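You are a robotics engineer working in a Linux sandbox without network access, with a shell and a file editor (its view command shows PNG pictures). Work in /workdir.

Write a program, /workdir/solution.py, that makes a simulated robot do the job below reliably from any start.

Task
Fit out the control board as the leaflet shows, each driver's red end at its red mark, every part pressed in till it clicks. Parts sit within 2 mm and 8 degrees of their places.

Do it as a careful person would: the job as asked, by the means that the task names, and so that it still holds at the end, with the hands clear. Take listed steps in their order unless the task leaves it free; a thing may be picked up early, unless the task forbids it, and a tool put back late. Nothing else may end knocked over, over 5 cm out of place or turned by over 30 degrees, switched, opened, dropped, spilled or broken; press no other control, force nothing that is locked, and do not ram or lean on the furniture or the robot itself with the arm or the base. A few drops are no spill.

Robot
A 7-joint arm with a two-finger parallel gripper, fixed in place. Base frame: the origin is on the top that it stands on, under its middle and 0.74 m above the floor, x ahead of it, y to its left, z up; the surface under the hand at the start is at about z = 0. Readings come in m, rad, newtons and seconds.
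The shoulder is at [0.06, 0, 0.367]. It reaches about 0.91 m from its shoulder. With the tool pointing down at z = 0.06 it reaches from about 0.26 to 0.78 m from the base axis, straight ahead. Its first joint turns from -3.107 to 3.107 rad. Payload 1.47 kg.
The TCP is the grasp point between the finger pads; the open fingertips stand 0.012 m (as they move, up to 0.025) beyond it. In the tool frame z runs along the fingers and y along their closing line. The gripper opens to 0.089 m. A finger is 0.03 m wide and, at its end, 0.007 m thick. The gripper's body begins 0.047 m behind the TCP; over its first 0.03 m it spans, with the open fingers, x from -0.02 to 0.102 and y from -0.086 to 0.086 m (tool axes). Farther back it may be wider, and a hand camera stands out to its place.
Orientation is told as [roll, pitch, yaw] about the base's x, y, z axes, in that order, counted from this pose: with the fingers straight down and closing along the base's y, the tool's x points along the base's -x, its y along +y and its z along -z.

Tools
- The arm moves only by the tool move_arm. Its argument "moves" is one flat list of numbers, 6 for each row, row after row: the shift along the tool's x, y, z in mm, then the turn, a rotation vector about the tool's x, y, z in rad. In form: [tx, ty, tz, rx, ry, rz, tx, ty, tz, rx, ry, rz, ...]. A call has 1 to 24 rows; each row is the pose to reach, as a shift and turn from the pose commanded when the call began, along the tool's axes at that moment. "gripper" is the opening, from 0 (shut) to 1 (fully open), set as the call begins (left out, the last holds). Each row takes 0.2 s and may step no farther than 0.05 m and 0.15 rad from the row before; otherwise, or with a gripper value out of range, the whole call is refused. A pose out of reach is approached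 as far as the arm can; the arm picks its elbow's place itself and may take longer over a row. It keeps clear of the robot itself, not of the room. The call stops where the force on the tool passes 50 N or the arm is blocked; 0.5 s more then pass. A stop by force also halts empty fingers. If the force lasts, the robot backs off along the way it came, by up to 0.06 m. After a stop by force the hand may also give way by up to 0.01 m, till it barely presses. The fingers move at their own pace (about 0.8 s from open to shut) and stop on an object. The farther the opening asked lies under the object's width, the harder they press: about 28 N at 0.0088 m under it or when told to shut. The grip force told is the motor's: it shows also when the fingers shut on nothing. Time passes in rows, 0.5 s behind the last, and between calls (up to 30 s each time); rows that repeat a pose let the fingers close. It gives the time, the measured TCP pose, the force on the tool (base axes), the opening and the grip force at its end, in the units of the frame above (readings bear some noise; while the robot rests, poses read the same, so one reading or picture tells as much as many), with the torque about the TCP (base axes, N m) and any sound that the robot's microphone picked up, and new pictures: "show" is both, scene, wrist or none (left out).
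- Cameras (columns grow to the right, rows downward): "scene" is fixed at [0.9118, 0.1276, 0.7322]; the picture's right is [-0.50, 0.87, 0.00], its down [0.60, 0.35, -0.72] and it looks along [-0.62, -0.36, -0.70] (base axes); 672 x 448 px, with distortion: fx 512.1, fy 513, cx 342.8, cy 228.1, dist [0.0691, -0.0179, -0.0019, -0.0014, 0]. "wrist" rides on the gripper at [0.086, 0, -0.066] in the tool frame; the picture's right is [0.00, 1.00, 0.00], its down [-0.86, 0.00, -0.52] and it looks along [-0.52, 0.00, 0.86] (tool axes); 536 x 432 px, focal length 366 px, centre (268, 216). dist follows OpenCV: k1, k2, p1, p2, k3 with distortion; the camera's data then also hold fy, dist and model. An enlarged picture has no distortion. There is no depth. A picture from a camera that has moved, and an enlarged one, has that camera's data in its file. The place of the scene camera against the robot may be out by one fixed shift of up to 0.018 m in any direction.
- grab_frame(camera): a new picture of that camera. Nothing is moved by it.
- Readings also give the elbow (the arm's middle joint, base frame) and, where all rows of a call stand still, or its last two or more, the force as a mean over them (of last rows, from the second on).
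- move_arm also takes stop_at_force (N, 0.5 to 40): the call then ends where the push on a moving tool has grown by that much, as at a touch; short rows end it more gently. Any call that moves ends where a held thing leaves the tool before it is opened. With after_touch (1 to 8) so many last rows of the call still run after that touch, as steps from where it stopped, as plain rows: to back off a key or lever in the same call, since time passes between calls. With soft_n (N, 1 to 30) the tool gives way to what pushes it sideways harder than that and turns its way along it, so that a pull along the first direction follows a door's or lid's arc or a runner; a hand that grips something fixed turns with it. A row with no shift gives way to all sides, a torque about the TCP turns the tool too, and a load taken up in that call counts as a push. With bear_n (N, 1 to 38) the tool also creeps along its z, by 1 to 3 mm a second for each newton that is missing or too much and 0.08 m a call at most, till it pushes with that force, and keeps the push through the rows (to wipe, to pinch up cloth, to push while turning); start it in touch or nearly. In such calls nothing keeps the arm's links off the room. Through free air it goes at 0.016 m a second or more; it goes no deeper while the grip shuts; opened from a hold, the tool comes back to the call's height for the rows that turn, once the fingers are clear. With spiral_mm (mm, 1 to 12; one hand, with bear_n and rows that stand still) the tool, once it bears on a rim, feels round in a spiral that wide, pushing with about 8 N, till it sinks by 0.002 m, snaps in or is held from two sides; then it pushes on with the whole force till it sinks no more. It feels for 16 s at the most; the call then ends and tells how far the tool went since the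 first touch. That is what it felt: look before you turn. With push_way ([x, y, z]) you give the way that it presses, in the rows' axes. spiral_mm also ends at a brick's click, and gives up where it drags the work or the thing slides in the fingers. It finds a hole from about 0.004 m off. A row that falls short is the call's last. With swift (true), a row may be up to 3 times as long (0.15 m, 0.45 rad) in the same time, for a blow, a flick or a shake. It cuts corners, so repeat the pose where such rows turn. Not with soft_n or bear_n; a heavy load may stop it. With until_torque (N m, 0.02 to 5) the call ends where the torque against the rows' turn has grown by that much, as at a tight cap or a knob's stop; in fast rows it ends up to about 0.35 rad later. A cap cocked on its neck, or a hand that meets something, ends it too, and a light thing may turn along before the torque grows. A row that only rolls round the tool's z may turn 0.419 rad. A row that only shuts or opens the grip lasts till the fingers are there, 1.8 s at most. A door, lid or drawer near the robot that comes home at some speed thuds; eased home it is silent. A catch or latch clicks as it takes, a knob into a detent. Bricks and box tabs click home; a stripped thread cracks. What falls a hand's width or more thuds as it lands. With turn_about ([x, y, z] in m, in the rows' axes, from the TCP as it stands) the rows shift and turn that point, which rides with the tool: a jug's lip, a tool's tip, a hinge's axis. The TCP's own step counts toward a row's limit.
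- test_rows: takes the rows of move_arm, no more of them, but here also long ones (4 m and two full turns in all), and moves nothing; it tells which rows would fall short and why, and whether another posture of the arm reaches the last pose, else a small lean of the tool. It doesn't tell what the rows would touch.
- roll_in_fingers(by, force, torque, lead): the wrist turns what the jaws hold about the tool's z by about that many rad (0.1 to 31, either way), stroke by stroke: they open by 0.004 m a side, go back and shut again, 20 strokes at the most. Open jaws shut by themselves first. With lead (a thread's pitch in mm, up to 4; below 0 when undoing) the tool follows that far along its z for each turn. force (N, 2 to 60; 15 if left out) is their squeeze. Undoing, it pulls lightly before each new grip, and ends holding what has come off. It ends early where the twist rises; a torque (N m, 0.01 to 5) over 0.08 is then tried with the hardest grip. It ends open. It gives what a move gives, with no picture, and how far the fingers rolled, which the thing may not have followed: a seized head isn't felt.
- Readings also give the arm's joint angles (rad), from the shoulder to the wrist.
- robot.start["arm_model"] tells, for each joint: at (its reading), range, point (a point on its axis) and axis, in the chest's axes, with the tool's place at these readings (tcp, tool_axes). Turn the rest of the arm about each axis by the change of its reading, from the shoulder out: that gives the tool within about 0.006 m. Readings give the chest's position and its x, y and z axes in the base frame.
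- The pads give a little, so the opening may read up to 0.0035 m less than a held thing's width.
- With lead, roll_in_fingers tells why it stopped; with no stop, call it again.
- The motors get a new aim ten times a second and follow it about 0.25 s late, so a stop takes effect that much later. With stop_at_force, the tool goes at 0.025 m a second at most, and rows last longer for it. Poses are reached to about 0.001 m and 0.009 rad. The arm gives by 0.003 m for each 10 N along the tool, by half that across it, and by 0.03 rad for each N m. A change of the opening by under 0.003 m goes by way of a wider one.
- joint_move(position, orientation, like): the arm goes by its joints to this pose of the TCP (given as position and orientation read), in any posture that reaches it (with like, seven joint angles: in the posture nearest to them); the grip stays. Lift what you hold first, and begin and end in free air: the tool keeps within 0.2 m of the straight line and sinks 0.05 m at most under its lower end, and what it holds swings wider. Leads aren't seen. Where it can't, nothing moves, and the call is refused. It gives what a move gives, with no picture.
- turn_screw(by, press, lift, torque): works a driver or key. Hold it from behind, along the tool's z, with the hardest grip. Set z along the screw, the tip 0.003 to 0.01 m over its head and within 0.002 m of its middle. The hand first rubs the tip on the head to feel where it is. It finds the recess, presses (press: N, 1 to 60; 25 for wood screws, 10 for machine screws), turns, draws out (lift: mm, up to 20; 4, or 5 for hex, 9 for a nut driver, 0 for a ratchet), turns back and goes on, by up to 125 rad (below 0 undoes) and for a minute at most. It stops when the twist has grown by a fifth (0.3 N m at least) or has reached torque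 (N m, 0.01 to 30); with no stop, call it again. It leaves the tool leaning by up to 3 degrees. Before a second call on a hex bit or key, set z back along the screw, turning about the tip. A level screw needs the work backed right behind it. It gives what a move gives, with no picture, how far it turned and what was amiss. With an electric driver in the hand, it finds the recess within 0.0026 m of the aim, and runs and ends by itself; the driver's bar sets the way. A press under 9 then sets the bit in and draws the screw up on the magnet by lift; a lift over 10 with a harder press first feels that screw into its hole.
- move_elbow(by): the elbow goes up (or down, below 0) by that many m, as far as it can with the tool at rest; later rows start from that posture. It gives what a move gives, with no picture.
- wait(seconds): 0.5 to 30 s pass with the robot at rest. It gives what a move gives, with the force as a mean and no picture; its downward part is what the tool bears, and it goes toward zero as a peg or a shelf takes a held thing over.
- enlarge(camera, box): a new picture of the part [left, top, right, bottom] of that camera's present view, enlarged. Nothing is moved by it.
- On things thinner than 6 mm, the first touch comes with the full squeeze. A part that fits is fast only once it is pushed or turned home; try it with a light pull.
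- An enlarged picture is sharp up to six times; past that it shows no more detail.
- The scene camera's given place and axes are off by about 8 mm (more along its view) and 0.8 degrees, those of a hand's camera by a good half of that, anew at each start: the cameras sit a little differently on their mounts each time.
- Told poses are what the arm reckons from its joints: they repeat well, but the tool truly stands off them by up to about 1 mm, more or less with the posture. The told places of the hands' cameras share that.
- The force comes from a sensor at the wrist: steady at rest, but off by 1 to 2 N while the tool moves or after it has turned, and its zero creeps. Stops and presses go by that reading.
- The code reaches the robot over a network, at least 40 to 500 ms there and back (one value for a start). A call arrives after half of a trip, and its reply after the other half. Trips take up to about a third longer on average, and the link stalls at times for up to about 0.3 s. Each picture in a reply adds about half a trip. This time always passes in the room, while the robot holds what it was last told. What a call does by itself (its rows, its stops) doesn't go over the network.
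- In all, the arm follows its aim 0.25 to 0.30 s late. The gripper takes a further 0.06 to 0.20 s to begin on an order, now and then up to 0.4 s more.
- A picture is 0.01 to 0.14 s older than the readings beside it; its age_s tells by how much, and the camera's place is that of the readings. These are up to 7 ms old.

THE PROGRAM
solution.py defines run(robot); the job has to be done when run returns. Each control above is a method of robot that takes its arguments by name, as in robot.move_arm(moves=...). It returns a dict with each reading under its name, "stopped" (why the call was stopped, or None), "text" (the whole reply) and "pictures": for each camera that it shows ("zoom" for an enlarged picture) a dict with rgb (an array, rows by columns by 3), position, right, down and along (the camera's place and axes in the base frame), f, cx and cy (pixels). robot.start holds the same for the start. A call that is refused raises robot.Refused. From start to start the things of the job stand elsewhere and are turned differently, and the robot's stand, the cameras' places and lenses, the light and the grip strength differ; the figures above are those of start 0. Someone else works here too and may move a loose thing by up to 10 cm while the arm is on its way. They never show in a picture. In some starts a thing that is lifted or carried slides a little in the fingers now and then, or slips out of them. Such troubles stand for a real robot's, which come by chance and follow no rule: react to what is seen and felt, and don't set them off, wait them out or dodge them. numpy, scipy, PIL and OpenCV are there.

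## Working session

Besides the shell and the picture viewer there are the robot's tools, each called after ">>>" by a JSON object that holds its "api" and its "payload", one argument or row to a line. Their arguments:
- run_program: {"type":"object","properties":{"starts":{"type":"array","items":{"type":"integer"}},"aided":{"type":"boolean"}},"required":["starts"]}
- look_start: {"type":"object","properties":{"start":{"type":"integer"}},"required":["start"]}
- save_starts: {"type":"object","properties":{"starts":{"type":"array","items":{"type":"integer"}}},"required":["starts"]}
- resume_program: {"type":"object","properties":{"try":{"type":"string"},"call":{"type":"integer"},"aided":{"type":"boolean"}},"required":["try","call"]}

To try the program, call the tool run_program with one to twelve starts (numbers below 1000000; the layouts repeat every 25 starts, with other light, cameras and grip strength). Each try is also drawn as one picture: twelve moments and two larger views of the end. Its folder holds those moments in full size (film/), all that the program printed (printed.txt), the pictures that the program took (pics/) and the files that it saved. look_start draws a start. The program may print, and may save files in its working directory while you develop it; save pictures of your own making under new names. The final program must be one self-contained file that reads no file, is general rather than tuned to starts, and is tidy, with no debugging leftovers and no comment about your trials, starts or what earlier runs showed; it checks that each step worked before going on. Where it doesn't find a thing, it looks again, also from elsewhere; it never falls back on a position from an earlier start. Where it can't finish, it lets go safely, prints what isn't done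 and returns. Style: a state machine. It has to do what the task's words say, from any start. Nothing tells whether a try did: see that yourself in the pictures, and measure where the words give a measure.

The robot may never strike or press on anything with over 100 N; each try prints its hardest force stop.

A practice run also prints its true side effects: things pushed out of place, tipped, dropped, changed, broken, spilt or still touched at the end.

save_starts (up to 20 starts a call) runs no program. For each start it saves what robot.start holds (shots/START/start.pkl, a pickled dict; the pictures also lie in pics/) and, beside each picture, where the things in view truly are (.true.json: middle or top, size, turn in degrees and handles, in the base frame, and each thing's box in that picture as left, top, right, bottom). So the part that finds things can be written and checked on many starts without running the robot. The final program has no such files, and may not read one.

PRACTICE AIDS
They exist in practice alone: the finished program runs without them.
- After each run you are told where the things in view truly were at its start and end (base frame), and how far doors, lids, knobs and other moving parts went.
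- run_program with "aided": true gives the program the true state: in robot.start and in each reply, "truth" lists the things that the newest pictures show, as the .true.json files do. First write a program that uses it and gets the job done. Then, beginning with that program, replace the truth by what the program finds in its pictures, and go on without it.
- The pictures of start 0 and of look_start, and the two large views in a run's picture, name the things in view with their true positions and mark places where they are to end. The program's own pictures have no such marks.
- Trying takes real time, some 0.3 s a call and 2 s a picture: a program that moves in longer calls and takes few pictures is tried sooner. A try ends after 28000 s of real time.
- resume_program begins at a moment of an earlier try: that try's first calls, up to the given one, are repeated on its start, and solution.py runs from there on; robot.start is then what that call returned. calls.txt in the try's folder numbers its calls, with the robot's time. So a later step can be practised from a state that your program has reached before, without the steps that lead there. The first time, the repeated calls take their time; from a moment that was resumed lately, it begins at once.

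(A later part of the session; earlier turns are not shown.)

```bash
cd /workdir && cat src/50_world.py && cat tmp/g.py
```

```text
# ----------------------------------------------------------------------------
# What is known of the bench, and moving through it.
# ----------------------------------------------------------------------------

TALL, LOW = 280.0, 42.0   # nothing on the bench is higher than the first, no loose thing higher than the second
SWEEPS = np.array([700, 700, 500, 500, 250, 250, 110])   # how far, at most, one rad of each joint moves the hand


class Thing:
    def __init__(self, kind, T):
        self.kind, self.T = kind, T

    @property
    def middle(self):
        return apply(self.T, self.kind.shape.middle)


class World:
    def __init__(self, arm):
        self.arm, self.stand = arm, Thing(STAND, np.eye(4))
        self.board = self.leaflet = None
        self.racks, self.loose, self.strays = [], [], []
        self.seated = {}       # socket: part
        self.held = None       # a part; its grip is its pose in the tool's frame, its play the doubt along y
        self.unknown = TALL    # below this height there may be things that have not been seen

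    def things(self, *without):
        every = [self.stand, self.board, self.leaflet, *self.racks, *self.loose, *self.strays, *self.seated.values()]
        return [t for t in every if t is not None and t not in without]

    def obstacles(self, *without, floor=0.0):
        solids = [t.kind.solid.at(t.T) for t in self.things(*without)]
        solids.append(Solid.of([box("none", 4000, 4000, (-100, floor))], 0.3))
        if self.board:
            solids.append(FENCE.solid.at(self.board.T))
        return Solid.joined(solids)

    def outside(self, points, rim=0):
        """How far points lie outside of the work area; with a rim, outside of its inner part."""
        local = apply(inverse(self.board.T), points)[..., :2]
        return np.linalg.norm(local - np.clip(local, *(WORK_AREA + [[rim], [-rim]])), axis=-1)

    def seats(self, socket):
        """The poses that a part may have in a socket."""
        return [self.board.T @ socket.seat @ flat_pose(0, 0, yaw) for yaw in (0, math.pi)[:1 + socket.kind.symmetric]]

    def hand(self):
        """The hand as it is now, with what it holds."""
        solids = [hand(round(self.arm.opening)).solid]
        return Solid.joined(solids + ([self.held.kind.solid.at(self.held.grip)] if self.held else []))

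    def arm_clearance(self, joints, obstacles):
        middles, radii = self.arm.kinematics.balls(joints)
        return (obstacles.distances(middles).min(2) - radii).min(1)

    def postures(self, poses, obstacles):
        """Joint angles for the poses and how awkward they are; infinitely so where the arm has no room."""
        joints, awkward = self.arm.kinematics.inverse(poses)
        return joints, np.where(self.arm_clearance(joints, obstacles) > 5, awkward, np.inf)

    def room(self, joints, moving, obstacles):
        """The room that the arm and the hand have in each of the postures."""
        poses = self.arm.kinematics.forward(joints)[0]
        return np.minimum(moving.clearance(poses, obstacles, 15.0), self.arm_clearance(joints, obstacles))

    def passable(self, start, end, moving, obstacles):
        """Whether there is room on the way from one posture to another; less will do near the ends."""
        joints = np.linspace(start, end, min(int(np.abs(end - start) @ SWEEPS / 12) + 3, 160))
        room, places = self.room(joints, moving, obstacles), self.arm.kinematics.forward(joints)[0][:, :3, 3]
        way = np.r_[0, np.linalg.norm(np.diff(places, axis=0), axis=1).cumsum()]
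        return (room > np.minimum(12, np.minimum(room[0] + 0.1 * way, room[-1] + 0.1 * (way[-1] - way))) - 1).all()

    def aloft(self, joints):
        """This posture, and postures ever higher above it and nearer to the middle of the arm's reach."""
        kinematics, found = self.arm.kinematics, [joints]
        T = kinematics.forward(joints[None])[0][0]
        radial = (T[:3, 3] - kinematics.points[0]) * [1, 1, 0]
        inward = unit(radial) * np.clip(np.linalg.norm(radial), 330, 500) - radial
        upright, top = rotvec(aligning(T[:3, 2], -EZ)), max(380 - T[2, 3], 190)
        for rise, share, alike in ((40, 0, True), (90, 0, True), (90, 0.3, True), (top, 0.2, True), (180, 0.6, True),
                                   (top, 1, True), (180, 0.6, False), (top, 1, False)):
            goal = nudged(T, np.r_[rise * EZ + share * inward, share * upright])
            (higher,), (awkward,) = kinematics.inverse(goal[None], near=found[-1] if alike else None)
            if np.isfinite(awkward):
                found.append(higher)
        return found

    def route(self, end):
        """The shortest free way to a posture, as a list of postures; None if there is none."""
        start, moving, obstacles = self.arm.joints, self.hand(), self.obstacles(floor=self.unknown)
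        if self.passable(start, end, moving, obstacles):
            return [end]
        stops = [start, end]
        for joints in (start, end):
            rungs = np.array(self.aloft(joints))
            room = self.room(rungs, moving, obstacles)
            stops += list(rungs[1:][room[1:] > min(room[0], 8) - 1])
        lengths = np.abs(np.array(stops)[:, None] - stops) @ SWEEPS + 150
        free = functools.lru_cache(maxsize=None)(lambda a, b: self.passable(stops[a], stops[b], moving, obstacles))
        while (onward := dijkstra(lengths, indices=1, return_predecessors=True)[1])[0] >= 0:
            a, way = 0, []
            while a != 1 and free(a, onward[a]):
                a = onward[a]
                way.append(stops[a])
            if a == 1:
                return way
            lengths[onward[a], a] = np.inf
        return None

    def travel(self, goal, joints):
        """Take the tool to a pose, in the given posture. Tells whether a way was found."""
        way = self.route(joints)
        return way is not None and all(self.swing(q, goal if q is way[-1] else None) for q in way)

    def swing(self, joints, goal=None, splits=2):
        arm = self.arm
        if arm.swing(arm.kinematics.forward(joints[None])[0][0] if goal is None else goal, joints):
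            return True
        return splits > 0 and self.swing((arm.joints + joints) / 2, None, splits - 1) and self.swing(joints, goal, splits - 1)
exec(open('/workdir/dev/replay.py').read())
st,out=pickle.load(open('runs/030_start0/arm.pkl','rb')); r=R(); r.start=st; K=Arm(r).kinematics
ims=[]
for q,p,op in out:
    v=View(p); v.T=shifted(v.T,9*v.T[:3,0]-3*v.T[:3,1]); im=np.ascontiguousarray((255*np.clip(p['rgb']/255*1.05,0,1)**1.2).astype('u1')); m,rad=K.balls(q[None]); T=K.forward(q[None])[0][0]
    for c,rr in zip(m[0],rad): cv2.circle(im,tuple(v.project(c).round().astype(int)),int(rr*v.scale_at(c)),(255,0,255),1,cv2.LINE_AA)
    s=hand(round(op)).solid.at(T)
    for k in range(9):
        cs=np.array([s.middle[k]+s.axes[k]@(s.half[k]*g) for g in itertools.product((-1,1),repeat=3)])
        if k in (0,4): cv2.polylines(im,[cv2.convexHull(v.project(cs).round().astype(np.int32))],True,(0,255,255),1)
    ims.append(im[:400,140:672])
sheet(ims,3)
_,P,A=K.forward(q[None]); print((P[0,5]-P[0,3])@A[0,4], (P[0,6]-P[0,5])@A[0,6], A[0,6]@T[:3,2])
```

```bash
cd /workdir && cat src/70_plan.py
```

```text
# ----------------------------------------------------------------------------
# Planning: how to hold a part, and where to set it down for a new hold.
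# ----------------------------------------------------------------------------

SPARE = 7.0               # the fingers open this much wider than a part
LIFT, STANDOFF = 15.0, 35.0   # a part is raised by the first, then taken away by the second
REGRASP = 2.0             # the cost of setting a part down on the way


class Grasps:
    """Many ways to hold a kind of part: the tool's poses in the part's frame, the openings, the costs.
    Grasps with the same orientation share a stance."""

    DEPTHS, SIDEWAYS = (0.35, 0.5, 0.62, 0.72, 0.8, 0.87, 1.05), (0, -5, 5, -9, 9, -13, 13)

    def __init__(self, kind):
        body, angles, rows = kind.solid.with_berth(0), np.arange(-24, 24) * 7.5 * DEG, []
        shares = np.linspace(-0.96, 0.96, 25)
        for (index, axis, cost), sign, k in itertools.product(kind.handles, (1, -1), range(len(angles))):
            half, closing, side = body.half[index], sign * np.eye(3)[axis], np.eye(3)[1 - axis]
            along = math.sin(angles[k]) * side - math.cos(angles[k]) * EZ
            R, width = np.column_stack([np.cross(closing, along), closing, along]), 2 * half[axis]
            x, _, z = (((shares[:, None, None] * side + shares[:, None] * EZ) * half).reshape(-1, 3) @ R).T
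            for share, sideways in itertools.product(self.DEPTHS, self.SIDEWAYS):
                depth = (2 * share - 1) * (np.abs(along) @ half)
                pinched = x[(np.abs(x - sideways) < 15) & (z < depth) & (z > depth - 36)]
                area = 4 * half[1 - axis] * half[2] * len(pinched) / len(x)
                if area > 18:
                    T = pose(R, body.middle[index] + R @ (sideways, 0, depth - fingertip(width)))
                    rows.append((T, width, cost + 40 / area + 0.04 * abs(pinched.mean() - sideways),
                                 4 * k + 2 * axis + (sign > 0)))
        self.poses, self.width, self.cost, self.stance = map(np.array, zip(*rows))
        fits = self.room(np.eye(4), body, np.ones(len(rows), bool), wider=2.4) > 1.0
        self.poses, self.width, self.cost, self.stance = (x[fits] for x in (self.poses, self.width, self.cost, self.stance))
        self.slack = np.zeros(len(self.poses))   # how far each may cut into the berths

    def plus(self, grasp, width):
        """These grasps and, as the last, the one in which a part is being held."""
        more = copy.copy(self)
        more.poses = np.concatenate([self.poses, grasp[None]])
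        more.width, more.cost = np.append(self.width, width), np.append(self.cost, 0)
        more.stance, more.slack = np.append(self.stance, self.stance.max() + 1), np.append(self.slack, 0.6)
        return more

    def room(self, T, obstacles, among, wider=0.0, sweep=0.0):
        """The room round the hand in each grasp of a part at T."""
        room, obstacles = np.full(len(self.poses), -1.0), obstacles.near(T[:3, 3], 270)
        for width in np.unique(self.width[among]):
            chosen = among & (self.width == width)
            room[chosen] = hand(width + wider, sweep).solid.clearance(T @ self.poses[chosen], obstacles)
        return room

    def crowding(self, T, obstacles, among):
        """What each grasp of a part at T costs for its slant and for want of room."""
        slant = np.arccos(np.clip(-self.poses[:, :3, 2] @ T[2, :3], -1, 1))
        room = self.room(T, obstacles, among & (slant < 76 * DEG), sweep=SPARE) + self.slack
        return np.where(room > 0, 0.8 * (1 - room / 3) ** 2 + 0.5 * slant ** 2, np.inf)


@functools.lru_cache(maxsize=None)
def grasps_of(kind):
    return Grasps(kind)


class Place:
    """A pose that a part may have, and what each grasp costs there. A goal ends the plan.
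    A part that is let go in a tipped pose falls back into its rest."""

    def __init__(self, T, costs, toll=0.0, goal=False, checked=True):
        self.T, self.costs, self.toll, self.goal, self.checked, self.rest = T, costs, toll, goal, checked, None


class Approach:
    """The way of the tool to a part: from far, by near, to the grasp."""

    def __init__(self, part_pose, grasp, up, away, joints):
        self.part_pose, self.grasp, self.up, self.away, self.joints = part_pose, grasp, up, away, joints

    def path(self, part_pose=None):
        tool = (self.part_pose if part_pose is None else part_pose) @ self.grasp
        return shifted(tool, LIFT * self.up + STANDOFF * self.away), shifted(tool, LIFT * self.up), tool


class Carry:
    """One carry of a part: the width at which it is held, the approaches for taking and for leaving it
    (None if it is just to be laid down), and whether it ends in the socket."""

    def __init__(self, width, taking, leaving, final):
        self.width, self.taking, self.leaving, self.final = width, taking, leaving, final


class Planner:
    def __init__(self, world):
        self.world, self.failures = world, []   # poses of the tool in which something went wrong

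    def plan(self, part, socket, regrasp=REGRASP, width=None):
        """The next carry of a part toward its socket, or with no socket to a free spot; None if there is none.
        A part that is in the hand comes with the width at which it is held."""
        world, kind = self.world, part.kind
        grasps, obstacles = grasps_of(kind), world.obstacles(part)
        if width:
            grasps = grasps.plus(inverse(part.grip), width)
            start = Place(None, np.r_[np.full(len(grasps.cost) - 1, np.inf), 0])
        else:
            start = Place(part.T, self.rate(grasps, part.T, obstacles))
        places = [self.seat(grasps, T, obstacles) for T in world.seats(socket)] if socket else []
        direct = min(((start.costs + grasps.cost + p.costs).min() for p in places), default=np.inf)
        for widen in (0, 1, 2)[int(direct > start.costs.min() + regrasp + 2):1 + 2 * np.isfinite(start.costs).any()]:
            if widen == 1:
                places += self.stations(part, grasps, obstacles, regrasp, goal=not socket)
            if widen == 2:
                places += self.tipped(part.kind, grasps, places, obstacles)
            while chain := self.cheapest(grasps, start, places):
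                approaches = self.checked(kind, grasps, chain, obstacles)
                if approaches:
                    return Carry(grasps.width[chain[0][1]], *approaches[:2], bool(socket) and len(chain) == 2)
        return None

    def covering(self, socket, part):
        """Another thing that lies in the way into a socket, if there is one."""
        way = np.array([shifted(self.world.seats(socket)[0], z * EZ) for z in (socket.kind.foot, LIFT, 2 * LIFT, 0)])
        return next((other for other in self.world.loose + self.world.strays if other is not part
                     and socket.kind.solid.clearance(way, other.kind.solid.at(other.T)).min() < 0), None)

    def neighbours(self, part, socket):
        """Other loose parts close to this one or to its socket, the nearest first."""
        places = [part.middle] + ([self.world.seats(socket)[0][:3, 3]] if socket else [])
        distances = {other: np.linalg.norm(other.middle - places, axis=1).min() for other in self.world.loose}
        return sorted((other for other in distances if other is not part and distances[other] < 45), key=distances.get)

    def checked(self, kind, grasps, chain, obstacles):
        """The approaches along a chain. If one is wanting, the costs are put right and None is given."""
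        approaches = []
        for place, g in chain:
            if not place.checked:
                place.costs, place.checked = self.rate(grasps, place.T, obstacles), True
                return None
            in_hand = place.T is None
            approaches.append(None if in_hand else self.approach(kind.solid, place.T, grasps.poses[g], grasps.width[g], obstacles))
            if not in_hand and approaches[-1] is None:
                alike = np.linalg.norm(grasps.poses[:, :3, 3] - grasps.poses[g, :3, 3], axis=1) < 12
                place.costs[alike & (grasps.stance == grasps.stance[g])] = np.inf
                return None
        return approaches

    @staticmethod
    def cheapest(grasps, start, places):
        """The cheapest chain of up to four carries from the start to a goal, as (place, grasp) for each
        taking and leaving; None if there is none."""
        if not places:
            return None
        tolls, goals = np.array([p.toll for p in places]), np.array([p.goal for p in places])
        leaving, taking = np.float32([p.costs for p in places]), np.float32([(p.rest or p).costs for p in places])
        levels = [np.where(goals, tolls, np.inf)]   # the cost from each place on, with so many carries left
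        for _ in range(3):
            holding = grasps.cost + (leaving + levels[-1][:, None]).min(0)
            levels.append(tolls + np.where(goals, 0, (taking + holding).min(1)))
        chain, here = [], start
        while not here.goal:
            total = leaving + levels.pop()[:, None] + here.costs + grasps.cost
            k, g = np.unravel_index(total.argmin(), total.shape)
            if not np.isfinite(total[k, g]):
                return None
            chain += [(here, g), (places[k], g)]
            here = places[k].rest or places[k]
        return chain

    def rate(self, grasps, T, obstacles, among=True):
        """What each grasp of a part at T costs; the more, the oftener one like it has failed there."""
        failed = sum(np.einsum("nij,ij->n", grasps.poses[:, :3, :3], T[:3, :3].T @ tool[:3, :3]) > 1 + 2 * math.cos(20 * DEG)
                     for tool in self.failures if np.linalg.norm(tool[:3, 3] - T[:3, 3]) < 60)
        return self.with_reach(grasps, [T], grasps.crowding(T, obstacles, among) + 1.2 * failed ** 2, obstacles)[0]

    def with_reach(self, grasps, poses, costs, obstacles):
        """The costs of the grasps at each of the poses, with the awkwardness of the arm added."""
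        order = np.argsort(costs)[:np.isfinite(costs).sum()]
        stances, first = np.unique(grasps.stance[order], return_index=True)
        awkward = np.full((len(poses), grasps.stance.max() + 1), np.inf)
        if len(stances):
            tools = np.concatenate([T @ grasps.poses[order[first]] for T in poses])
            awkward[:, stances] = self.world.postures(tools, obstacles)[1].reshape(len(poses), -1)
        return costs + awkward[:, grasps.stance]

    def seat(self, grasps, T, obstacles):
        """The socket as a goal. Upright grasps are liked, and those that leave the camera a view of it."""
        lean = np.arccos(np.clip(-grasps.poses[:, 2, 2], -1, 1))
        rays = unit((T @ grasps.poses @ CAMERA)[:, :3, 3] - T[:3, 3])
        sightlines = T[:3, 3] + 4 * EZ + np.array([18, 28, 38])[:, None, None] * rays
        hidden = obstacles.near(T[:3, 3], 60).distances(sightlines).min((0, 2)) < 0
        costs = self.rate(grasps, T, obstacles, lean < 50 * DEG) + 2 * (lean / (20 * DEG)) ** 2 + 0.5 * hidden
        return Place(T, costs, goal=True)

    def stations(self, part, grasps, obstacles, toll, goal):
        """Where the part could be set down: on free spots of the table, or flat over a rack's corner."""
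        spots, places = self.free_spots(part), []
        groups = [([flat_pose(*spot[:2], yaw) @ rest for spot in spots for yaw in np.arange(8) * math.pi / 4],
                   TABLE, 0.1 / steady) for rest, steady in part.kind.rests if steady > 7 * DEG]
        if self.world.racks and not goal:
            corners = [rack.T @ flat_pose(x * RACK.shape.high[0], y * RACK.shape.high[1], math.atan2(y, x), RACK_TOP)
                       for rack in self.world.racks for x in (-1, 1) for y in (-1, 1)]
            support = Solid.joined([TABLE, RACK.solid.at(self.world.racks[0].T)])
            groups += [([T @ perch for T in corners], support, 0.2) for perch in part.kind.perches]
        for poses, support, risk in groups:
            rough = self.with_reach(grasps, poses, grasps.crowding(poses[0], support, True) + 0.1, obstacles)
            places += [Place(T, costs, toll + risk, goal, False) for T, costs in zip(poses, rough)]
        others = self.world.obstacles(part, *self.world.racks)
        return [p for p in places if np.isfinite(p.costs).any() and others.distances(p.T[:3, 3] + 30 * EZ).min() > 25]

    def tipped(self, kind, grasps, stations, obstacles):
        """More stations: those on the table, with the part tipped no farther than it falls back from."""
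        places = []
        for (rest, steady), axis in itertools.product(kind.rests, (EX, -EX, EY, -EY)):
            level = [p for p in stations if p.toll and np.allclose(p.T[2], rest[2])]
            if level and steady > 15 * DEG and abs(rest[2, :3] @ axis) < 0.3:
                tip = pose(turn(axis * min(0.62 * steady, 20 * DEG)))
                poses = [shifted(p.T @ tip, -EZ * kind.lowest(p.T @ tip)) for p in level]
                rough = self.with_reach(grasps, poses, grasps.crowding(poses[0], TABLE, True) + 0.1, obstacles)
                for station, T, costs in zip(level, poses, rough):
                    places.append(Place(T, costs, station.toll + 0.3, station.goal, False))
                    places[-1].rest = station
        return places

    def openness(self, spots, part):
        """How well spots on the table suit a part: by the room round them, and by being within easy reach."""
        world = self.world
        room = Solid.joined([t.kind.solid.at(t.T) for t in world.things(part)]).distances(spots + 10 * EZ).min(-1)
        radius = np.linalg.norm((spots - world.arm.kinematics.points[0])[..., :2], axis=-1)
        return np.minimum(room, 110) - 0.4 * np.maximum(np.abs(radius - 460) - 60, 0) - world.outside(spots, 60)

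    def free_spots(self, part):
        """Two open spots on the table, well apart."""
        board, ((x0, y0), (x1, y1)) = self.world.board, WORK_AREA
        spots = apply(board.T, [(x, y, 0) for x in range(x0, x1, 15) for y in range(y0, y1, 15)])
        merit = self.openness(spots, part) - 0.03 * np.linalg.norm(spots - board.middle, axis=1)
        first = spots[merit.argmax()]
        return first, spots[np.where(np.linalg.norm(spots - first, axis=1) > 170, merit, -np.inf).argmax()]

    def approach(self, load, T, grasp, width, obstacles, up=EZ):
        """A free way to and from a grasp, for the hand and its load: straight from above, or else along the fingers."""
        world, tool, empty = self.world, T @ grasp, hand(width, SPARE).solid
        laden = Solid.joined([empty, load.at(inverse(grasp))])
        (joints,), (awkward,) = world.postures(tool[None], obstacles)
        rising = np.array([shifted(tool, share * LIFT * up) for share in (0.25, 0.5, 0.75)])
        if not np.isfinite(awkward) or empty.clearance(rising, obstacles).min() <= 0:
            return None
        for away in (EZ, -tool[:3, 2], unit(-tool[:3, 2] * [1, 1, 0.3])):
            leaving = np.array([shifted(tool, LIFT * up + share * STANDOFF * away) for share in np.linspace(0, 1, 6)])
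            postures, awkward = world.arm.kinematics.inverse(leaving, near=joints)
            room = laden.clearance(leaving, obstacles, 8.0)
            if np.isfinite(awkward).all() and room.min() > 0 and room[-1] > 6 and world.arm_clearance(postures, obstacles).min() > 3:
                return Approach(T, grasp, up, away, postures[-1])
        return None

    def grounded(self, part):
        """A part's pose, raised to the table or the board if it was seen to be below that."""
        floor = PCB_TOP if over(self.world.board, part.middle, -8) and part.middle[2] > PCB_TOP else 0
        return shifted(part.T, EZ * max(floor - part.kind.lowest(part.T), 0))

    def pinches(self, kind, T, choices, obstacles):
        """Rough pinches of a part at T, for choices of (yaw, lean, pitch, sideways, depth): the tool's poses, the
        widths, the costs and the room. Small bites cost more, and so do tapering ones and those in which the pads
        do not bear on faces, or not opposite each other."""
        middle, R = apply(T, kind.shape.middle), Rotation.from_euler("ZXY", choices[:, :3]).as_matrix() @ FINGERS_DOWN
        x, y, z = np.moveaxis(np.float32((apply(T, kind.skin) - middle) @ R), 2, 0)
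        askew = 1 - np.abs(R[:, :, 1] @ T[:3, :3]).max(1)
        sideways, tips = np.float32(choices[:, 3]), np.float32(choices[:, 4] + z.min(1))
        inside = np.minimum(15 - np.abs(x - sideways[:, None]), tips[:, None] - z)
        ends, core = (np.array([np.where(inside > rim, y, 99).min(1), np.where(inside > rim, y, -99).max(1)])
                      for rim in (-0.7, 1.0))
        bearing = np.float32((inside > -0.7) & (np.abs(y - ends[..., None]) < 1.0))
        skew = np.hypot(*(np.subtract(*(bearing * c).sum(2) / np.maximum(bearing.sum(2), 1)) for c in (x, z)))
        widths, taper = np.maximum(ends[1] - ends[0], 1).round(), np.abs(ends - core).sum(0)
        costs = (10 / np.sqrt(1 + (inside > 0).sum(1)) + 0.6 * taper + 4 * skew / widths + 5 * askew
                 + 9 * (widths < 4) + 0.5 * choices[:, 2] ** 2 + 4 * choices[:, 1] ** 2)
        places = np.c_[sideways, ends.mean(0), tips - [fingertip(width) for width in widths]]
        poses, room = np.array([pose(a, middle + a @ b) for a, b in zip(R, places)]), np.full(len(R), -99.0)
        for width in np.unique(widths[costs < 6]):
            chosen = (widths == width) & (costs < 6)
            room[chosen] = hand(width, SPARE).solid.clearance(poses[chosen], obstacles)
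        for tool in self.failures:
            costs += 1.2 * (np.linalg.norm((poses - tool)[:, :3] * [40, 40, 40, 1], axis=(1, 2)) < 20)
        return poses, widths, costs + np.maximum(1.5 - room, 0) * np.where(room > 0, 0.5, 1.5), room

    def pluck(self, part):
        """A carry that only gets a part out of a tight place, pinched at whatever stands out; None if there is none.
        The pinch is found by trying many at random, and then ever closer round the best."""
        world, random, found = self.world, np.random.default_rng(len(self.failures)), []
        T, obstacles = self.grounded(part), world.obstacles(part)
        nearby = obstacles.near(part.middle, 270)
        choices = random.uniform((0, -0.3, -0.8, -22, 2), (2 * math.pi, 0.3, 1.1, 22, 20), (16000, 5))
        for spread in (1.0, 0.7, 0.5, 0.35, 0.25, 0.15, 0):
            batches = (self.pinches(part.kind, T, batch, nearby) for batch in np.array_split(choices, 32))
            poses, widths, costs, room = (np.concatenate(x) for x in zip(*batches))
            good = np.argsort(costs)[:800]
            costs = costs[good] + 0.3 * world.postures(poses[good], obstacles)[1]
            found.append((poses[good], widths[good], costs, room[good]))
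            best = choices[good[np.argsort(costs)[:150]]].repeat(16, 0)
            choices = best + spread * random.normal(size=best.shape) * (0.15, 0.06, 0.12, 2.5, 2.0)
        poses, widths, costs, room = (np.concatenate(x) for x in zip(*found))
        costs[room < -0.3], load = np.inf, part.kind.solid.with_berth(-2)
        for _ in range(40):
            k = costs.argmin()
            if costs[k] > 7:
                break
            for up in (EZ, -poses[k, :3, 2]):
                if taking := self.approach(load, T, inverse(T) @ poses[k], widths[k], obstacles, up):
                    return Carry(widths[k], taking, None, False)
            costs[np.linalg.norm((poses - poses[k])[:, :3, :3], axis=(1, 2)) < 0.25] = np.inf
        return None

    def strokes(self, part):
        """Pushes that take a part toward open ground, the best first: (direction, length, gain)."""
        others, body = self.world.obstacles(part), part.kind.solid.with_berth(0)
        lengths, found = np.arange(0, 131, 10.0), []
        for angle in np.arange(24) * 15 * DEG:
            way = turn(EZ * angle) @ EX
            room = body.clearance(np.array([shifted(part.T, 2 * EZ + s * way) for s in lengths]), others)
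            free = np.minimum.accumulate(room) > min(room[0], 1.0) - 0.4
            merit = self.openness(part.middle * [1, 1, 0] + lengths[:, None] * way, part)
            gain = np.where(free & (lengths > 15), merit - merit[0] - 0.05 * lengths, -np.inf)
            if np.isfinite(gain).any():
                found.append((way, lengths[gain.argmax()], gain.max()))
        return sorted(found, key=lambda stroke: -stroke[2])

    def rake(self, part):
        """A push of the shut fingers against a part that cannot be grasped where it lies: the tool's poses
        above the start, at the start and at the end, and the posture for the first. None if there is none."""
        world, shut = self.world, hand(0)
        others, every = (world.obstacles(*without).near(part.middle, 400) for without in ([part], []))
        corners = shut.shape.corners.reshape(-1, 3)
        foot = part.middle * [1, 1, 0] + EZ * (max(part.kind.lowest(part.T), 0) + 1.2)
        starts, costs = [], []   # for a push along x
        for roll, pitch, side in itertools.product((0, -15, 15, -25, 25, -33, 33, -42, 42), (0, -12, 12, -25, 25), (-1, 1)):
            R = turn(EX * pitch * DEG) @ turn(EY * roll * DEG) @ turn(EZ * side * math.pi / 2) @ FINGERS_DOWN
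            points = corners @ R.T
            low = points[points[:, 2] < points[:, 2].min() + 3]
            edge = np.array([low[:, 0].max(), (low[:, 1].min() + low[:, 1].max()) / 2, low[:, 2].min()])
            for aside, back in itertools.product((0, -5, 5, -10, 10), (9, 12, 15, 18, 22, 28, 36)):
                starts.append(pose(R, np.array([-back, aside, 0]) - edge))
                costs.append(abs(roll) / 40 + abs(pitch) / 12 + abs(aside) / (4 if pitch else 8) + back / 30)
        for way, length, _ in self.strokes(part):
            poses, cost = flat_pose(*foot[:2], heading(way), foot[2]) @ np.array(starts), np.array(costs)
            for tool in self.failures:
                cost[np.linalg.norm(poses[:, :3, 3] - tool[:3, 3], axis=1) < 8] = np.inf
            stroke = (length + 8) * way
            for shift in [z * EZ for z in (0, 10, 25, 50)] + [share * stroke for share in np.linspace(0.1, 1, 10)]:
                poses, cost = poses[np.isfinite(cost)], cost[np.isfinite(cost)]
                obstacles = others if shift @ way > 0 else every
                cost[shut.solid.clearance(pose(position=shift) @ poses, obstacles) < 0.3] = np.inf
            best = np.argsort(cost)[:np.isfinite(cost).sum()]
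            best = best[np.unique(poses[best, :3, :3].round(3), axis=0, return_index=True)[1]]
            if len(best):
                paths = np.stack([pose(position=shift) @ poses[best] for shift in (50 * EZ, 0 * EZ, stroke)], 1)
                joints, awkward = world.postures(paths.reshape(-1, 4, 4), others)
                total = cost[best] + awkward.reshape(-1, 3).max(1)
                if np.isfinite(total).any():
                    return paths[total.argmin()], joints[3 * total.argmin()]
        return None
```

```bash
cd /workdir && cat src/80_job.py
```

```text
# ----------------------------------------------------------------------------
# The job, as a state machine.
# ----------------------------------------------------------------------------

TOUCH, PULL, TUG = 4.0, 9.0, 22.0   # N that count as a touch, as a light pull and as a firm one
PRESSES = (4, 7, 11, 15, 19, 24, 30)   # N with which a part is pressed, one after the other
# Where a part is tried beside its seat as seen: along the camera's line of sight, and across it.
POKES = np.array([(0, 0), (0, 0), (0.8, 0), (-0.8, 0), (0, 0.8), (0, -0.8), (1.6, 0), (-1.6, 0)])
LOOKING = 50.0                  # the opening at which the fingers leave the view free
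MOST_ATTEMPTS, MOST_TROUBLES = 16, 50   # for one socket, and in all
SEARCH_DISTANCES = (330, 250, 430)


class Job:
    """Each state is a method that does its step, checks it and gives the next state."""

    def __init__(self, robot):
        self.arm = Arm(robot)
        self.world = World(self.arm)
        self.sight, self.planner = Sight(self.world), Planner(self.world)
        self.socket = self.part = self.carry = None
        self.goal = None         # the socket, or None while a part is only being put out of the way
        self.seat = self.bias = None   # where the held part is to go, and how far beside that it is aimed
        self.lags = []           # by how much the arm has missed its aims over the socket
        self.misjudged = 0.0     # by how much the held part has been felt to be lower than it is seen
        self.way_out = []        # poses by which the hand leaves where it is
        self.last_seen = None    # where a part was before it went missing
        self.attempts = self.searches = self.carries = self.pokes = self.mishaps = self.troubles = 0
        self.given_up, self.stuck = [], []   # sockets, and places from which a part could not be got
        self.clicked, self.shaken = [], []   # sockets whose parts have clicked, and those to be looked at again
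        self.remedies = []       # for a part that cannot be grasped where it lies; they take turns

    def run(self):
        state = self.rise
        while state:
            try:
                state = state()
            except Exception as trouble:   # whatever it is, the hand has to be got clear
                print(f"Trouble: {trouble}.")
                self.troubles += 1
                if self.troubles > (MOST_TROUBLES + 5 if self.socket else 5):
                    state = self.report
                elif self.socket:
                    state = self.recover

    # Getting to know the bench

    def rise(self):
        arm = self.arm
        if not arm.slide(shifted(arm.aim, EZ * max(TALL + 60 - arm.aim[2, 3], 1))):
            arm.slide(shifted(arm.aim, -20 * unit(arm.aim[:3, 3] * [1, 1, 0])))
        return self.find_board

    def find_board(self):
        return self.find_leaflet if self.sight.find_board() else self.report

    def find_leaflet(self):
        return self.calibrate if self.sight.find_leaflet() else self.report

    def calibrate(self):
        return self.survey if self.sight.calibrate() else self.report

    def survey(self):
        self.sight.survey(380, lambda: False)
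        return self.choose

    # Choosing a part

    def candidates(self):
        return [p for p in self.world.loose if p.kind is self.socket.kind]

    def choose(self):
        world = self.world
        if self.shaken:
            return self.review
        socket = next((s for s in SOCKETS if s not in world.seated and s not in self.given_up), None)
        if socket is None or self.troubles > MOST_TROUBLES:
            return self.finish
        if socket is not self.socket:
            self.socket, self.attempts, self.searches, self.carries, self.planner.failures = socket, 0, 0, 0, []
            self.remedies = [self.rake, self.pluck]
        if self.attempts >= MOST_ATTEMPTS:
            return self.give_up
        if not self.candidates():
            return self.search
        mouth = apply(world.board.T, socket.seat[:3, 3])
        self.part, self.goal = min(self.candidates(), key=lambda p: np.linalg.norm(p.middle - mouth)
                                   + 2000 * max(0.8 - p.match.support, 0)
                                   + 1000 * any(np.linalg.norm(p.middle - place) < 10 for place in self.stuck)), socket
        if blocker := self.planner.covering(socket, self.part):
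            self.part, self.goal = blocker, None
        return self.make_out if self.part in world.strays else self.inspect

    def look_round(self, thing, finished):
        """Look at a thing from other sides, till it is finished."""
        eyes = [apply(self.arm.tool, CAMERA[:3, 3])]
        while not finished() and len(eyes) < 3 and self.sight.look_at(thing.middle, shun=eyes, without=[thing]):
            eyes.append(apply(self.arm.tool, CAMERA[:3, 3]))
            self.sight.scan()

    def make_out(self):
        """Something unknown lies in the way into the socket. If no look tells what it is, touch has to."""
        world, middle = self.world, self.part.middle
        self.attempts += 1
        self.arm.grip(WIDEST)

        def near(stray):
            return np.linalg.norm(stray.middle - middle) < 25

        self.look_round(self.part, lambda: not any(map(near, world.strays)))
        world.strays = [s for s in world.strays if not near(s)]
        return self.choose

    def search(self):
        """Look at what could not be made out and at the board, then over the bench again."""
        sight, kind = self.sight, self.socket.kind
        if self.searches == len(SEARCH_DISTANCES):
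            return self.give_up
        self.arm.grip(WIDEST)
        if self.last_seen is not None and sight.look_at(self.last_seen, WIDE_VIEWS):
            sight.scan()
        for stray in [s for s in self.world.strays if kind in s.kind.kinds][:4]:
            self.look_round(stray, self.candidates)
        self.look_round(self.world.board, self.candidates)
        if not self.candidates():
            sight.survey(SEARCH_DISTANCES[self.searches], self.candidates, self.last_seen)
            self.searches += 1
        return self.choose

    def give_up(self):
        self.given_up.append(self.socket)
        return self.choose

    def inspect(self):
        """Take a close look at the part and at what lies round it."""
        part, sight = self.part, self.sight
        self.attempts += 1
        self.last_seen = part.middle
        self.arm.grip(max(self.arm.asked, LOOKING))
        eyes = []
        for _ in range(3):
            if not sight.look_at(self.last_seen, shun=eyes, without=[part]):
                break
            eyes.append(apply(self.arm.tool, CAMERA[:3, 3]))
            found = [p for p in sight.scan(self.last_seen) if p.kind is part.kind]
            nearest = min(found, key=lambda p: np.linalg.norm(p.middle - self.last_seen), default=None)
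            if nearest and np.linalg.norm(nearest.middle - self.last_seen) < 25:
                self.part = nearest
                return self.plan
            if part not in self.world.loose and not any(np.linalg.norm(s.middle - self.last_seen) < 25 for s in self.world.strays):
                break
        if part in self.world.loose:
            self.world.loose.remove(part)
        return self.choose

    def plan(self):
        """Plan a carry. Where there is none, make room: take a neighbour away, or get the part into the open."""
        if self.attempts > MOST_ATTEMPTS:
            return self.choose
        planner, part = self.planner, self.part
        self.carry = planner.plan(part, self.goal, REGRASP * (1 + self.carries / 2))
        if self.carry:
            return self.reach
        for other in planner.neighbours(part, self.goal):
            if planner.plan(other, None):
                self.part, self.goal = other, None
                return self.inspect
        self.shaken = [s for s, other in self.world.seated.items() if np.linalg.norm(other.middle - part.middle) < 35]
        self.remedies.reverse()
        return self.remedies[-1]

    def pluck(self):
        self.carry = self.planner.pluck(self.part)
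        if self.carry:
            return self.reach
        self.attempts += 1
        self.stuck.append(self.part.middle)
        return self.choose

    def rake(self):
        arm, part = self.arm, self.part
        push = self.planner.rake(part)
        if push is None:
            self.attempts += 0.5
            return self.plan
        (above, start, end), joints = push
        self.planner.failures.append(start)
        arm.grip(0)
        if not self.world.travel(above, joints):
            return self.choose
        self.way_out = [above]
        self.touch_down(start)
        begin, stroke = arm.aim, end[:3, 3] - start[:3, 3]
        arm.slide(shifted(begin, stroke), step=4.0, stop_at_force=PULL)
        done = arm.aim[:3, 3] - begin[:3, 3]
        part.T = shifted(part.T, unit(done) * max(np.linalg.norm(done) - 8, 0))
        back = shifted(arm.aim, -unit(stroke) * min(np.linalg.norm(done), 8))
        self.way_out = [back, shifted(back, 50 * EZ)]
        self.withdraw()
        return self.inspect

    # Taking it

    def reach(self):
        arm, part, carry = self.arm, self.part, self.carry
        far, _, tool = carry.taking.path()
        arm.grip(carry.width + SPARE)
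        if self.world.travel(far, carry.taking.joints):
            match = self.sight.refit(part, part.T, twist=0.03)
            if match.followed and np.linalg.norm(match.T[:3, 3] - part.T[:3, 3]) < 4:
                part.T = match.T
                return self.grasp
        self.planner.failures.append(tool)
        return self.choose

    def touch_down(self, *way):
        """Go along a way with care. A touch just short of its end is eased off, an earlier one is trouble."""
        arm = self.arm
        arm.slide(*way, step=5.0, stop_at_force=TOUCH)
        if touched := arm.stopped:
            arm.slide(shifted(arm.aim, 0.6 * EZ))
        if np.linalg.norm(arm.aim[:3, 3] - way[-1][:3, 3]) > 2.5:
            self.planner.failures.append(way[-1])
            raise Trouble("the hand met something on its way" if touched else "the arm fell short")

    def grasp(self):
        arm, world, part, carry = self.arm, self.world, self.part, self.carry
        far, near, tool = carry.taking.path(part.T if carry.leaving else None)
        self.way_out = [near, far]
        self.touch_down(far, near, tool)
        match = self.sight.refit(part, part.T)
        if match.quality < 0.3 and not match.followed:
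            raise Trouble("the part is no longer between the fingers")
        planned, seen = inverse(carry.taking.grasp), inverse(arm.tool) @ (match.T if match.followed else part.T)
        part.grip = nudged(planned, difference(seen, planned) * [1, 0, 1, 0, 1, 0])   # the fingers centre and square it
        for opening in (0,) if carry.leaving else (carry.width - 1.8, carry.width - 5):   # a small bite must be gentle
            if not arm.laden:
                arm.grip(max(opening, 0))
        if not self.holds():
            self.planner.failures.append(tool)
            raise Trouble("the fingers did not close on the part")
        world.loose.remove(part)
        world.held, part.play, self.mishaps = part, 1.0, 0
        return self.lift

    def lift(self):
        """Raise the part. One that is fast in its own socket is left there."""
        arm, world, part = self.arm, self.world, self.part
        self.carries += 1
        pull = PULL if self.goal in self.clicked else TUG
        if not arm.slide(self.way_out[0], step=3.0, stop_at_force=pull) and self.holds():
            if self.goal and any(self.sight.is_home(part.T, seat) for seat in world.seats(self.goal)):
                self.seat = part.T
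                return self.release
            if not arm.slide(self.way_out[0], step=3.0, stop_at_force=TUG):
                self.planner.failures.append(arm.aim)
                world.loose.append(self.let_go())
                raise Trouble("the part is caught")
        self.withdraw()
        if self.carry.leaving:
            return self.bring
        self.planner.failures.append(self.carry.taking.path()[2])
        return self.lay_down

    def holds(self):
        return -4.5 < self.arm.opening - self.carry.width < 1.5 and self.arm.laden

    def withdraw(self):
        if self.way_out:
            way, self.way_out = self.way_out, []
            self.arm.slide(*way, step=10.0)

    def check_hold(self):
        if self.arm.stopped:
            self.arm.rest()
        if not self.arm.laden:
            raise Trouble("the part has slipped out of the fingers")

    def after_slip(self, shift=1.5, twist=3 * DEG):
        """Measure how the part sits in the hand. Gives the state that deals with a slip, if there was one."""
        self.check_hold()
        if not self.holds() or not self.sight.measure_grip():
            return self.lay_down
        slip = difference(self.part.grip, inverse(self.carry.leaving.grasp))
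        return self.replan if np.linalg.norm(slip[:3]) > shift or np.linalg.norm(slip[3:]) > twist else None

    def bring(self):
        carry = self.carry
        if state := self.after_slip():
            return state
        if not self.world.travel(carry.leaving.path()[0], carry.leaving.joints):
            self.planner.failures.append(carry.leaving.path()[2])
            return self.replan
        if state := self.after_slip():
            return state
        carry.leaving.grasp = inverse(self.part.grip)
        far, near, _ = carry.leaving.path()
        self.way_out = [near, far]
        return self.arrive if carry.final else self.set_down

    def replan(self):
        """Plan on from the way that the part really sits in the hand."""
        self.withdraw()
        self.attempts += 0.5
        if self.attempts > MOST_ATTEMPTS:
            return self.lay_down
        for goal in dict.fromkeys((self.goal, None)):
            if carry := self.planner.plan(self.part, goal, REGRASP * (1 + self.carries / 2), self.carry.width):
                self.carry = carry
                return self.bring
        return self.lay_down

    def set_down(self):
        far, near, tool = self.carry.leaving.path()
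        self.touch_down(far, near, shifted(tool, 3 * EZ))
        self.arm.slide(shifted(tool, -3 * EZ), step=0.5, stop_at_force=2.0)
        self.world.loose.append(self.let_go())
        self.withdraw()
        return self.inspect if self.goal else self.choose

    def lay_down(self):
        """Put the part on an open spot just as it sits in the hand, to be found anew."""
        arm, world = self.arm, self.world
        self.withdraw()
        self.check_hold()
        poses = np.array([flat_pose(x, y, yaw, 150) @ pose(FINGERS_DOWN) for x, y, _ in self.planner.free_spots(self.part)
                          for yaw in np.arange(8) * math.pi / 4])
        joints, cost = self.sight.rate_viewpoints(poses)
        if not any(np.isfinite(cost[k]) and world.travel(poses[k], joints[k]) for k in np.argsort(cost)[:6]):
            raise Trouble("there is no free way for the part")
        self.check_hold()
        self.way_out, self.last_seen = [arm.aim], arm.aim[:3, 3] * [1, 1, 0]
        arm.slide(shifted(arm.aim, EZ * (fingertip(arm.opening) + 1 - arm.aim[2, 3])), step=1.5, stop_at_force=2.5)
        self.let_go()
        self.withdraw()
        return self.look_for_it

    def let_go(self):
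        part, self.world.held = self.world.held, None
        part.T = self.arm.tool @ part.grip
        self.arm.grip(max(self.carry.width, self.arm.opening) + SPARE)
        return part

    # Fitting it

    def sight_seat(self):
        """The part's seat as the camera has it from here."""
        return self.sight.board_from_here(self.socket) @ inverse(self.world.board.T) @ self.carry.leaving.part_pose

    def hover(self, gap):
        """Go to where the part's foot is so far above the socket."""
        arm = self.arm
        goal = shifted(self.seat, (self.part.kind.foot + gap) * EZ + self.bias) @ inverse(self.part.grip)
        self.lags.append(difference(arm.aim, arm.tool) * [1, 1, 0, 1, 1, 1])
        if not arm.slide(nudged(goal, sum(self.lags) / (len(self.lags) + 0.7)), step=2.0, stop_at_force=TOUCH):
            arm.slide(shifted(arm.aim, EZ))

    def arrive(self):
        far, near, _ = self.carry.leaving.path()
        self.bias, self.lags, self.misjudged, self.pokes = np.zeros(3), [], 0.0, 0
        self.touch_down(far, shifted(near, 2 * EZ))
        self.seat = self.sight_seat()
        self.hover(3.0)
        return self.align

    def align(self):
        """Bring the part's foot just over the socket's mouth, by sight."""
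        arm, part = self.arm, self.part
        self.seat = self.sight_seat()
        for _ in range(4):
            if state := self.after_slip(3.0, 6 * DEG):
                return state
            miss = difference(arm.tool @ part.grip, shifted(self.seat, self.bias))
            beside = (miss[:3] + part.kind.foot * np.cross(EZ, miss[3:]))[:2]
            if np.linalg.norm(beside) < 0.4 and np.linalg.norm(miss[3:]) < 1.5 * DEG:
                break
            self.hover(2.0)
        return self.press

    def press(self):
        """Lower the part into its socket and press ever harder as long as it yields, till it clicks."""
        arm, part, clicks, start = self.arm, self.part, self.arm.clicks, self.arm.tool
        home = shifted(arm.aim, EZ * ((self.seat - arm.tool @ part.grip)[2, 3] + self.misjudged))

        def push(force):
            arm.slide(shifted(home, -EZ * (1.5 + GIVE * force)), step=0.6, stop_at_force=force)

        for force in PRESSES:
            push(force)
            if arm.clicks > clicks:
                self.clicked.append(self.socket)
                push(PULL)
                return self.release
            sunk = part.kind.foot - (arm.aim - home)[2, 3]
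            pushed_aside = np.linalg.norm((arm.tool - start)[:2, 3]) > 2.2
            if (force > TOUCH and sunk < 0.12 * force - 0.4) or pushed_aside or not arm.stopped or not self.holds():
                break
        return self.feel

    def feel(self):
        """The part has not clicked. If it stands on the rim its height is known, and so the aim can be bettered."""
        arm, part = self.arm, self.part
        self.pokes += 1
        self.after_slip()
        self.seat, T = self.sight_seat(), arm.tool @ part.grip
        ray, height = T[:3, 3] - apply(arm.tool, CAMERA[:3, 3]), T[2, 3] - self.seat[2, 3] - part.kind.foot
        if -1.5 < height < 3:
            self.misjudged = 0.8 * height
        lifted = arm.slide(shifted(arm.aim, EZ * max(2 + self.misjudged - height, 1)), step=1.0, stop_at_force=TUG)
        if not lifted and self.sight.is_home(T, self.seat):
            return self.release
        if self.pokes == len(POKES):
            self.planner.failures.append(self.carry.leaving.path()[2])
            return self.lay_down
        self.bias = self.misjudged * ray / ray[2] + turn(EZ * heading(ray))[:, :2] @ POKES[self.pokes]
        self.hover(2.0)
        return self.align

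    def release(self):
        part = self.let_go()
        self.withdraw()
        part.T = min(self.world.seats(self.socket), key=lambda T: np.linalg.norm(difference(T, self.seat)[3:]))
        self.world.seated[self.socket] = part
        return self.verify(self.socket)

    def verify(self, socket):
        """See that a socket's part sits in its place; else it counts as loose again."""
        world, sight, eyes = self.world, self.sight, []
        part = world.seated[socket]
        for _ in range(3):
            match = sight.refit(part, part.T)
            if match.followed and sight.is_home(match.T, part.T):
                return self.choose
            eyes.append(apply(self.arm.tool, CAMERA[:3, 3]))
            sight.look_at(part.middle, SIDE_VIEWS, shun=eyes, without=[part])
        del world.seated[socket]
        self.last_seen = part.middle
        return self.look_for_it

    def review(self):
        """Look at a fitted part that the fingers may have raised while they worked at another."""
        socket = self.shaken.pop()
        part = self.world.seated[socket]
        self.arm.grip(WIDEST)
        return self.verify(socket) if self.sight.look_at(part.middle, SIDE_VIEWS, without=[part]) else self.choose

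    # When things go wrong, and at the end

    def recover(self):
        """Get clear, and go on from what is then in the hand."""
        arm, world = self.arm, self.world
        arm.rest()
        if world.held and arm.laden:
            self.mishaps += 1
            return self.replan if self.holds() and self.mishaps == 1 else self.lay_down
        if world.held:
            self.last_seen, world.held = apply(arm.tool, world.held.grip[:3, 3]) * [1, 1, 0], None
            self.withdraw()
            return self.look_for_it
        if arm.laden:
            arm.grip(arm.opening + SPARE)
        self.withdraw()
        return self.choose

    def look_for_it(self):
        """See where a part has come to lie that left the hand, and whether anything lies on the board."""
        board = self.world.board.middle
        self.attempts += 1
        self.arm.grip(WIDEST)
        for point in [self.last_seen, board][:1 + (np.linalg.norm(self.last_seen - board) > 70)]:
            if self.sight.look_at(point, WIDE_VIEWS):
                self.sight.scan()
        return self.choose

    def finish(self):
        """Raise the hand well clear."""
        arm = self.arm
        joints = self.world.aloft(arm.joints)[-1]
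        self.world.travel(arm.kinematics.forward(joints[None])[0][0], joints)
        return self.report

    def report(self):
        if self.world.held:
            self.arm.slide(shifted(self.arm.aim, -EZ * self.arm.aim[2, 3]), step=1.5, stop_at_force=2.5)
            self.let_go()
            self.arm.slide(shifted(self.arm.aim, 50 * EZ))
        missing = [s.name for s in SOCKETS if s not in self.world.seated]
        print(f"Not done: {', '.join(missing)}." if missing else "All parts are fitted.")


def run(robot):
    Job(robot).run()
```

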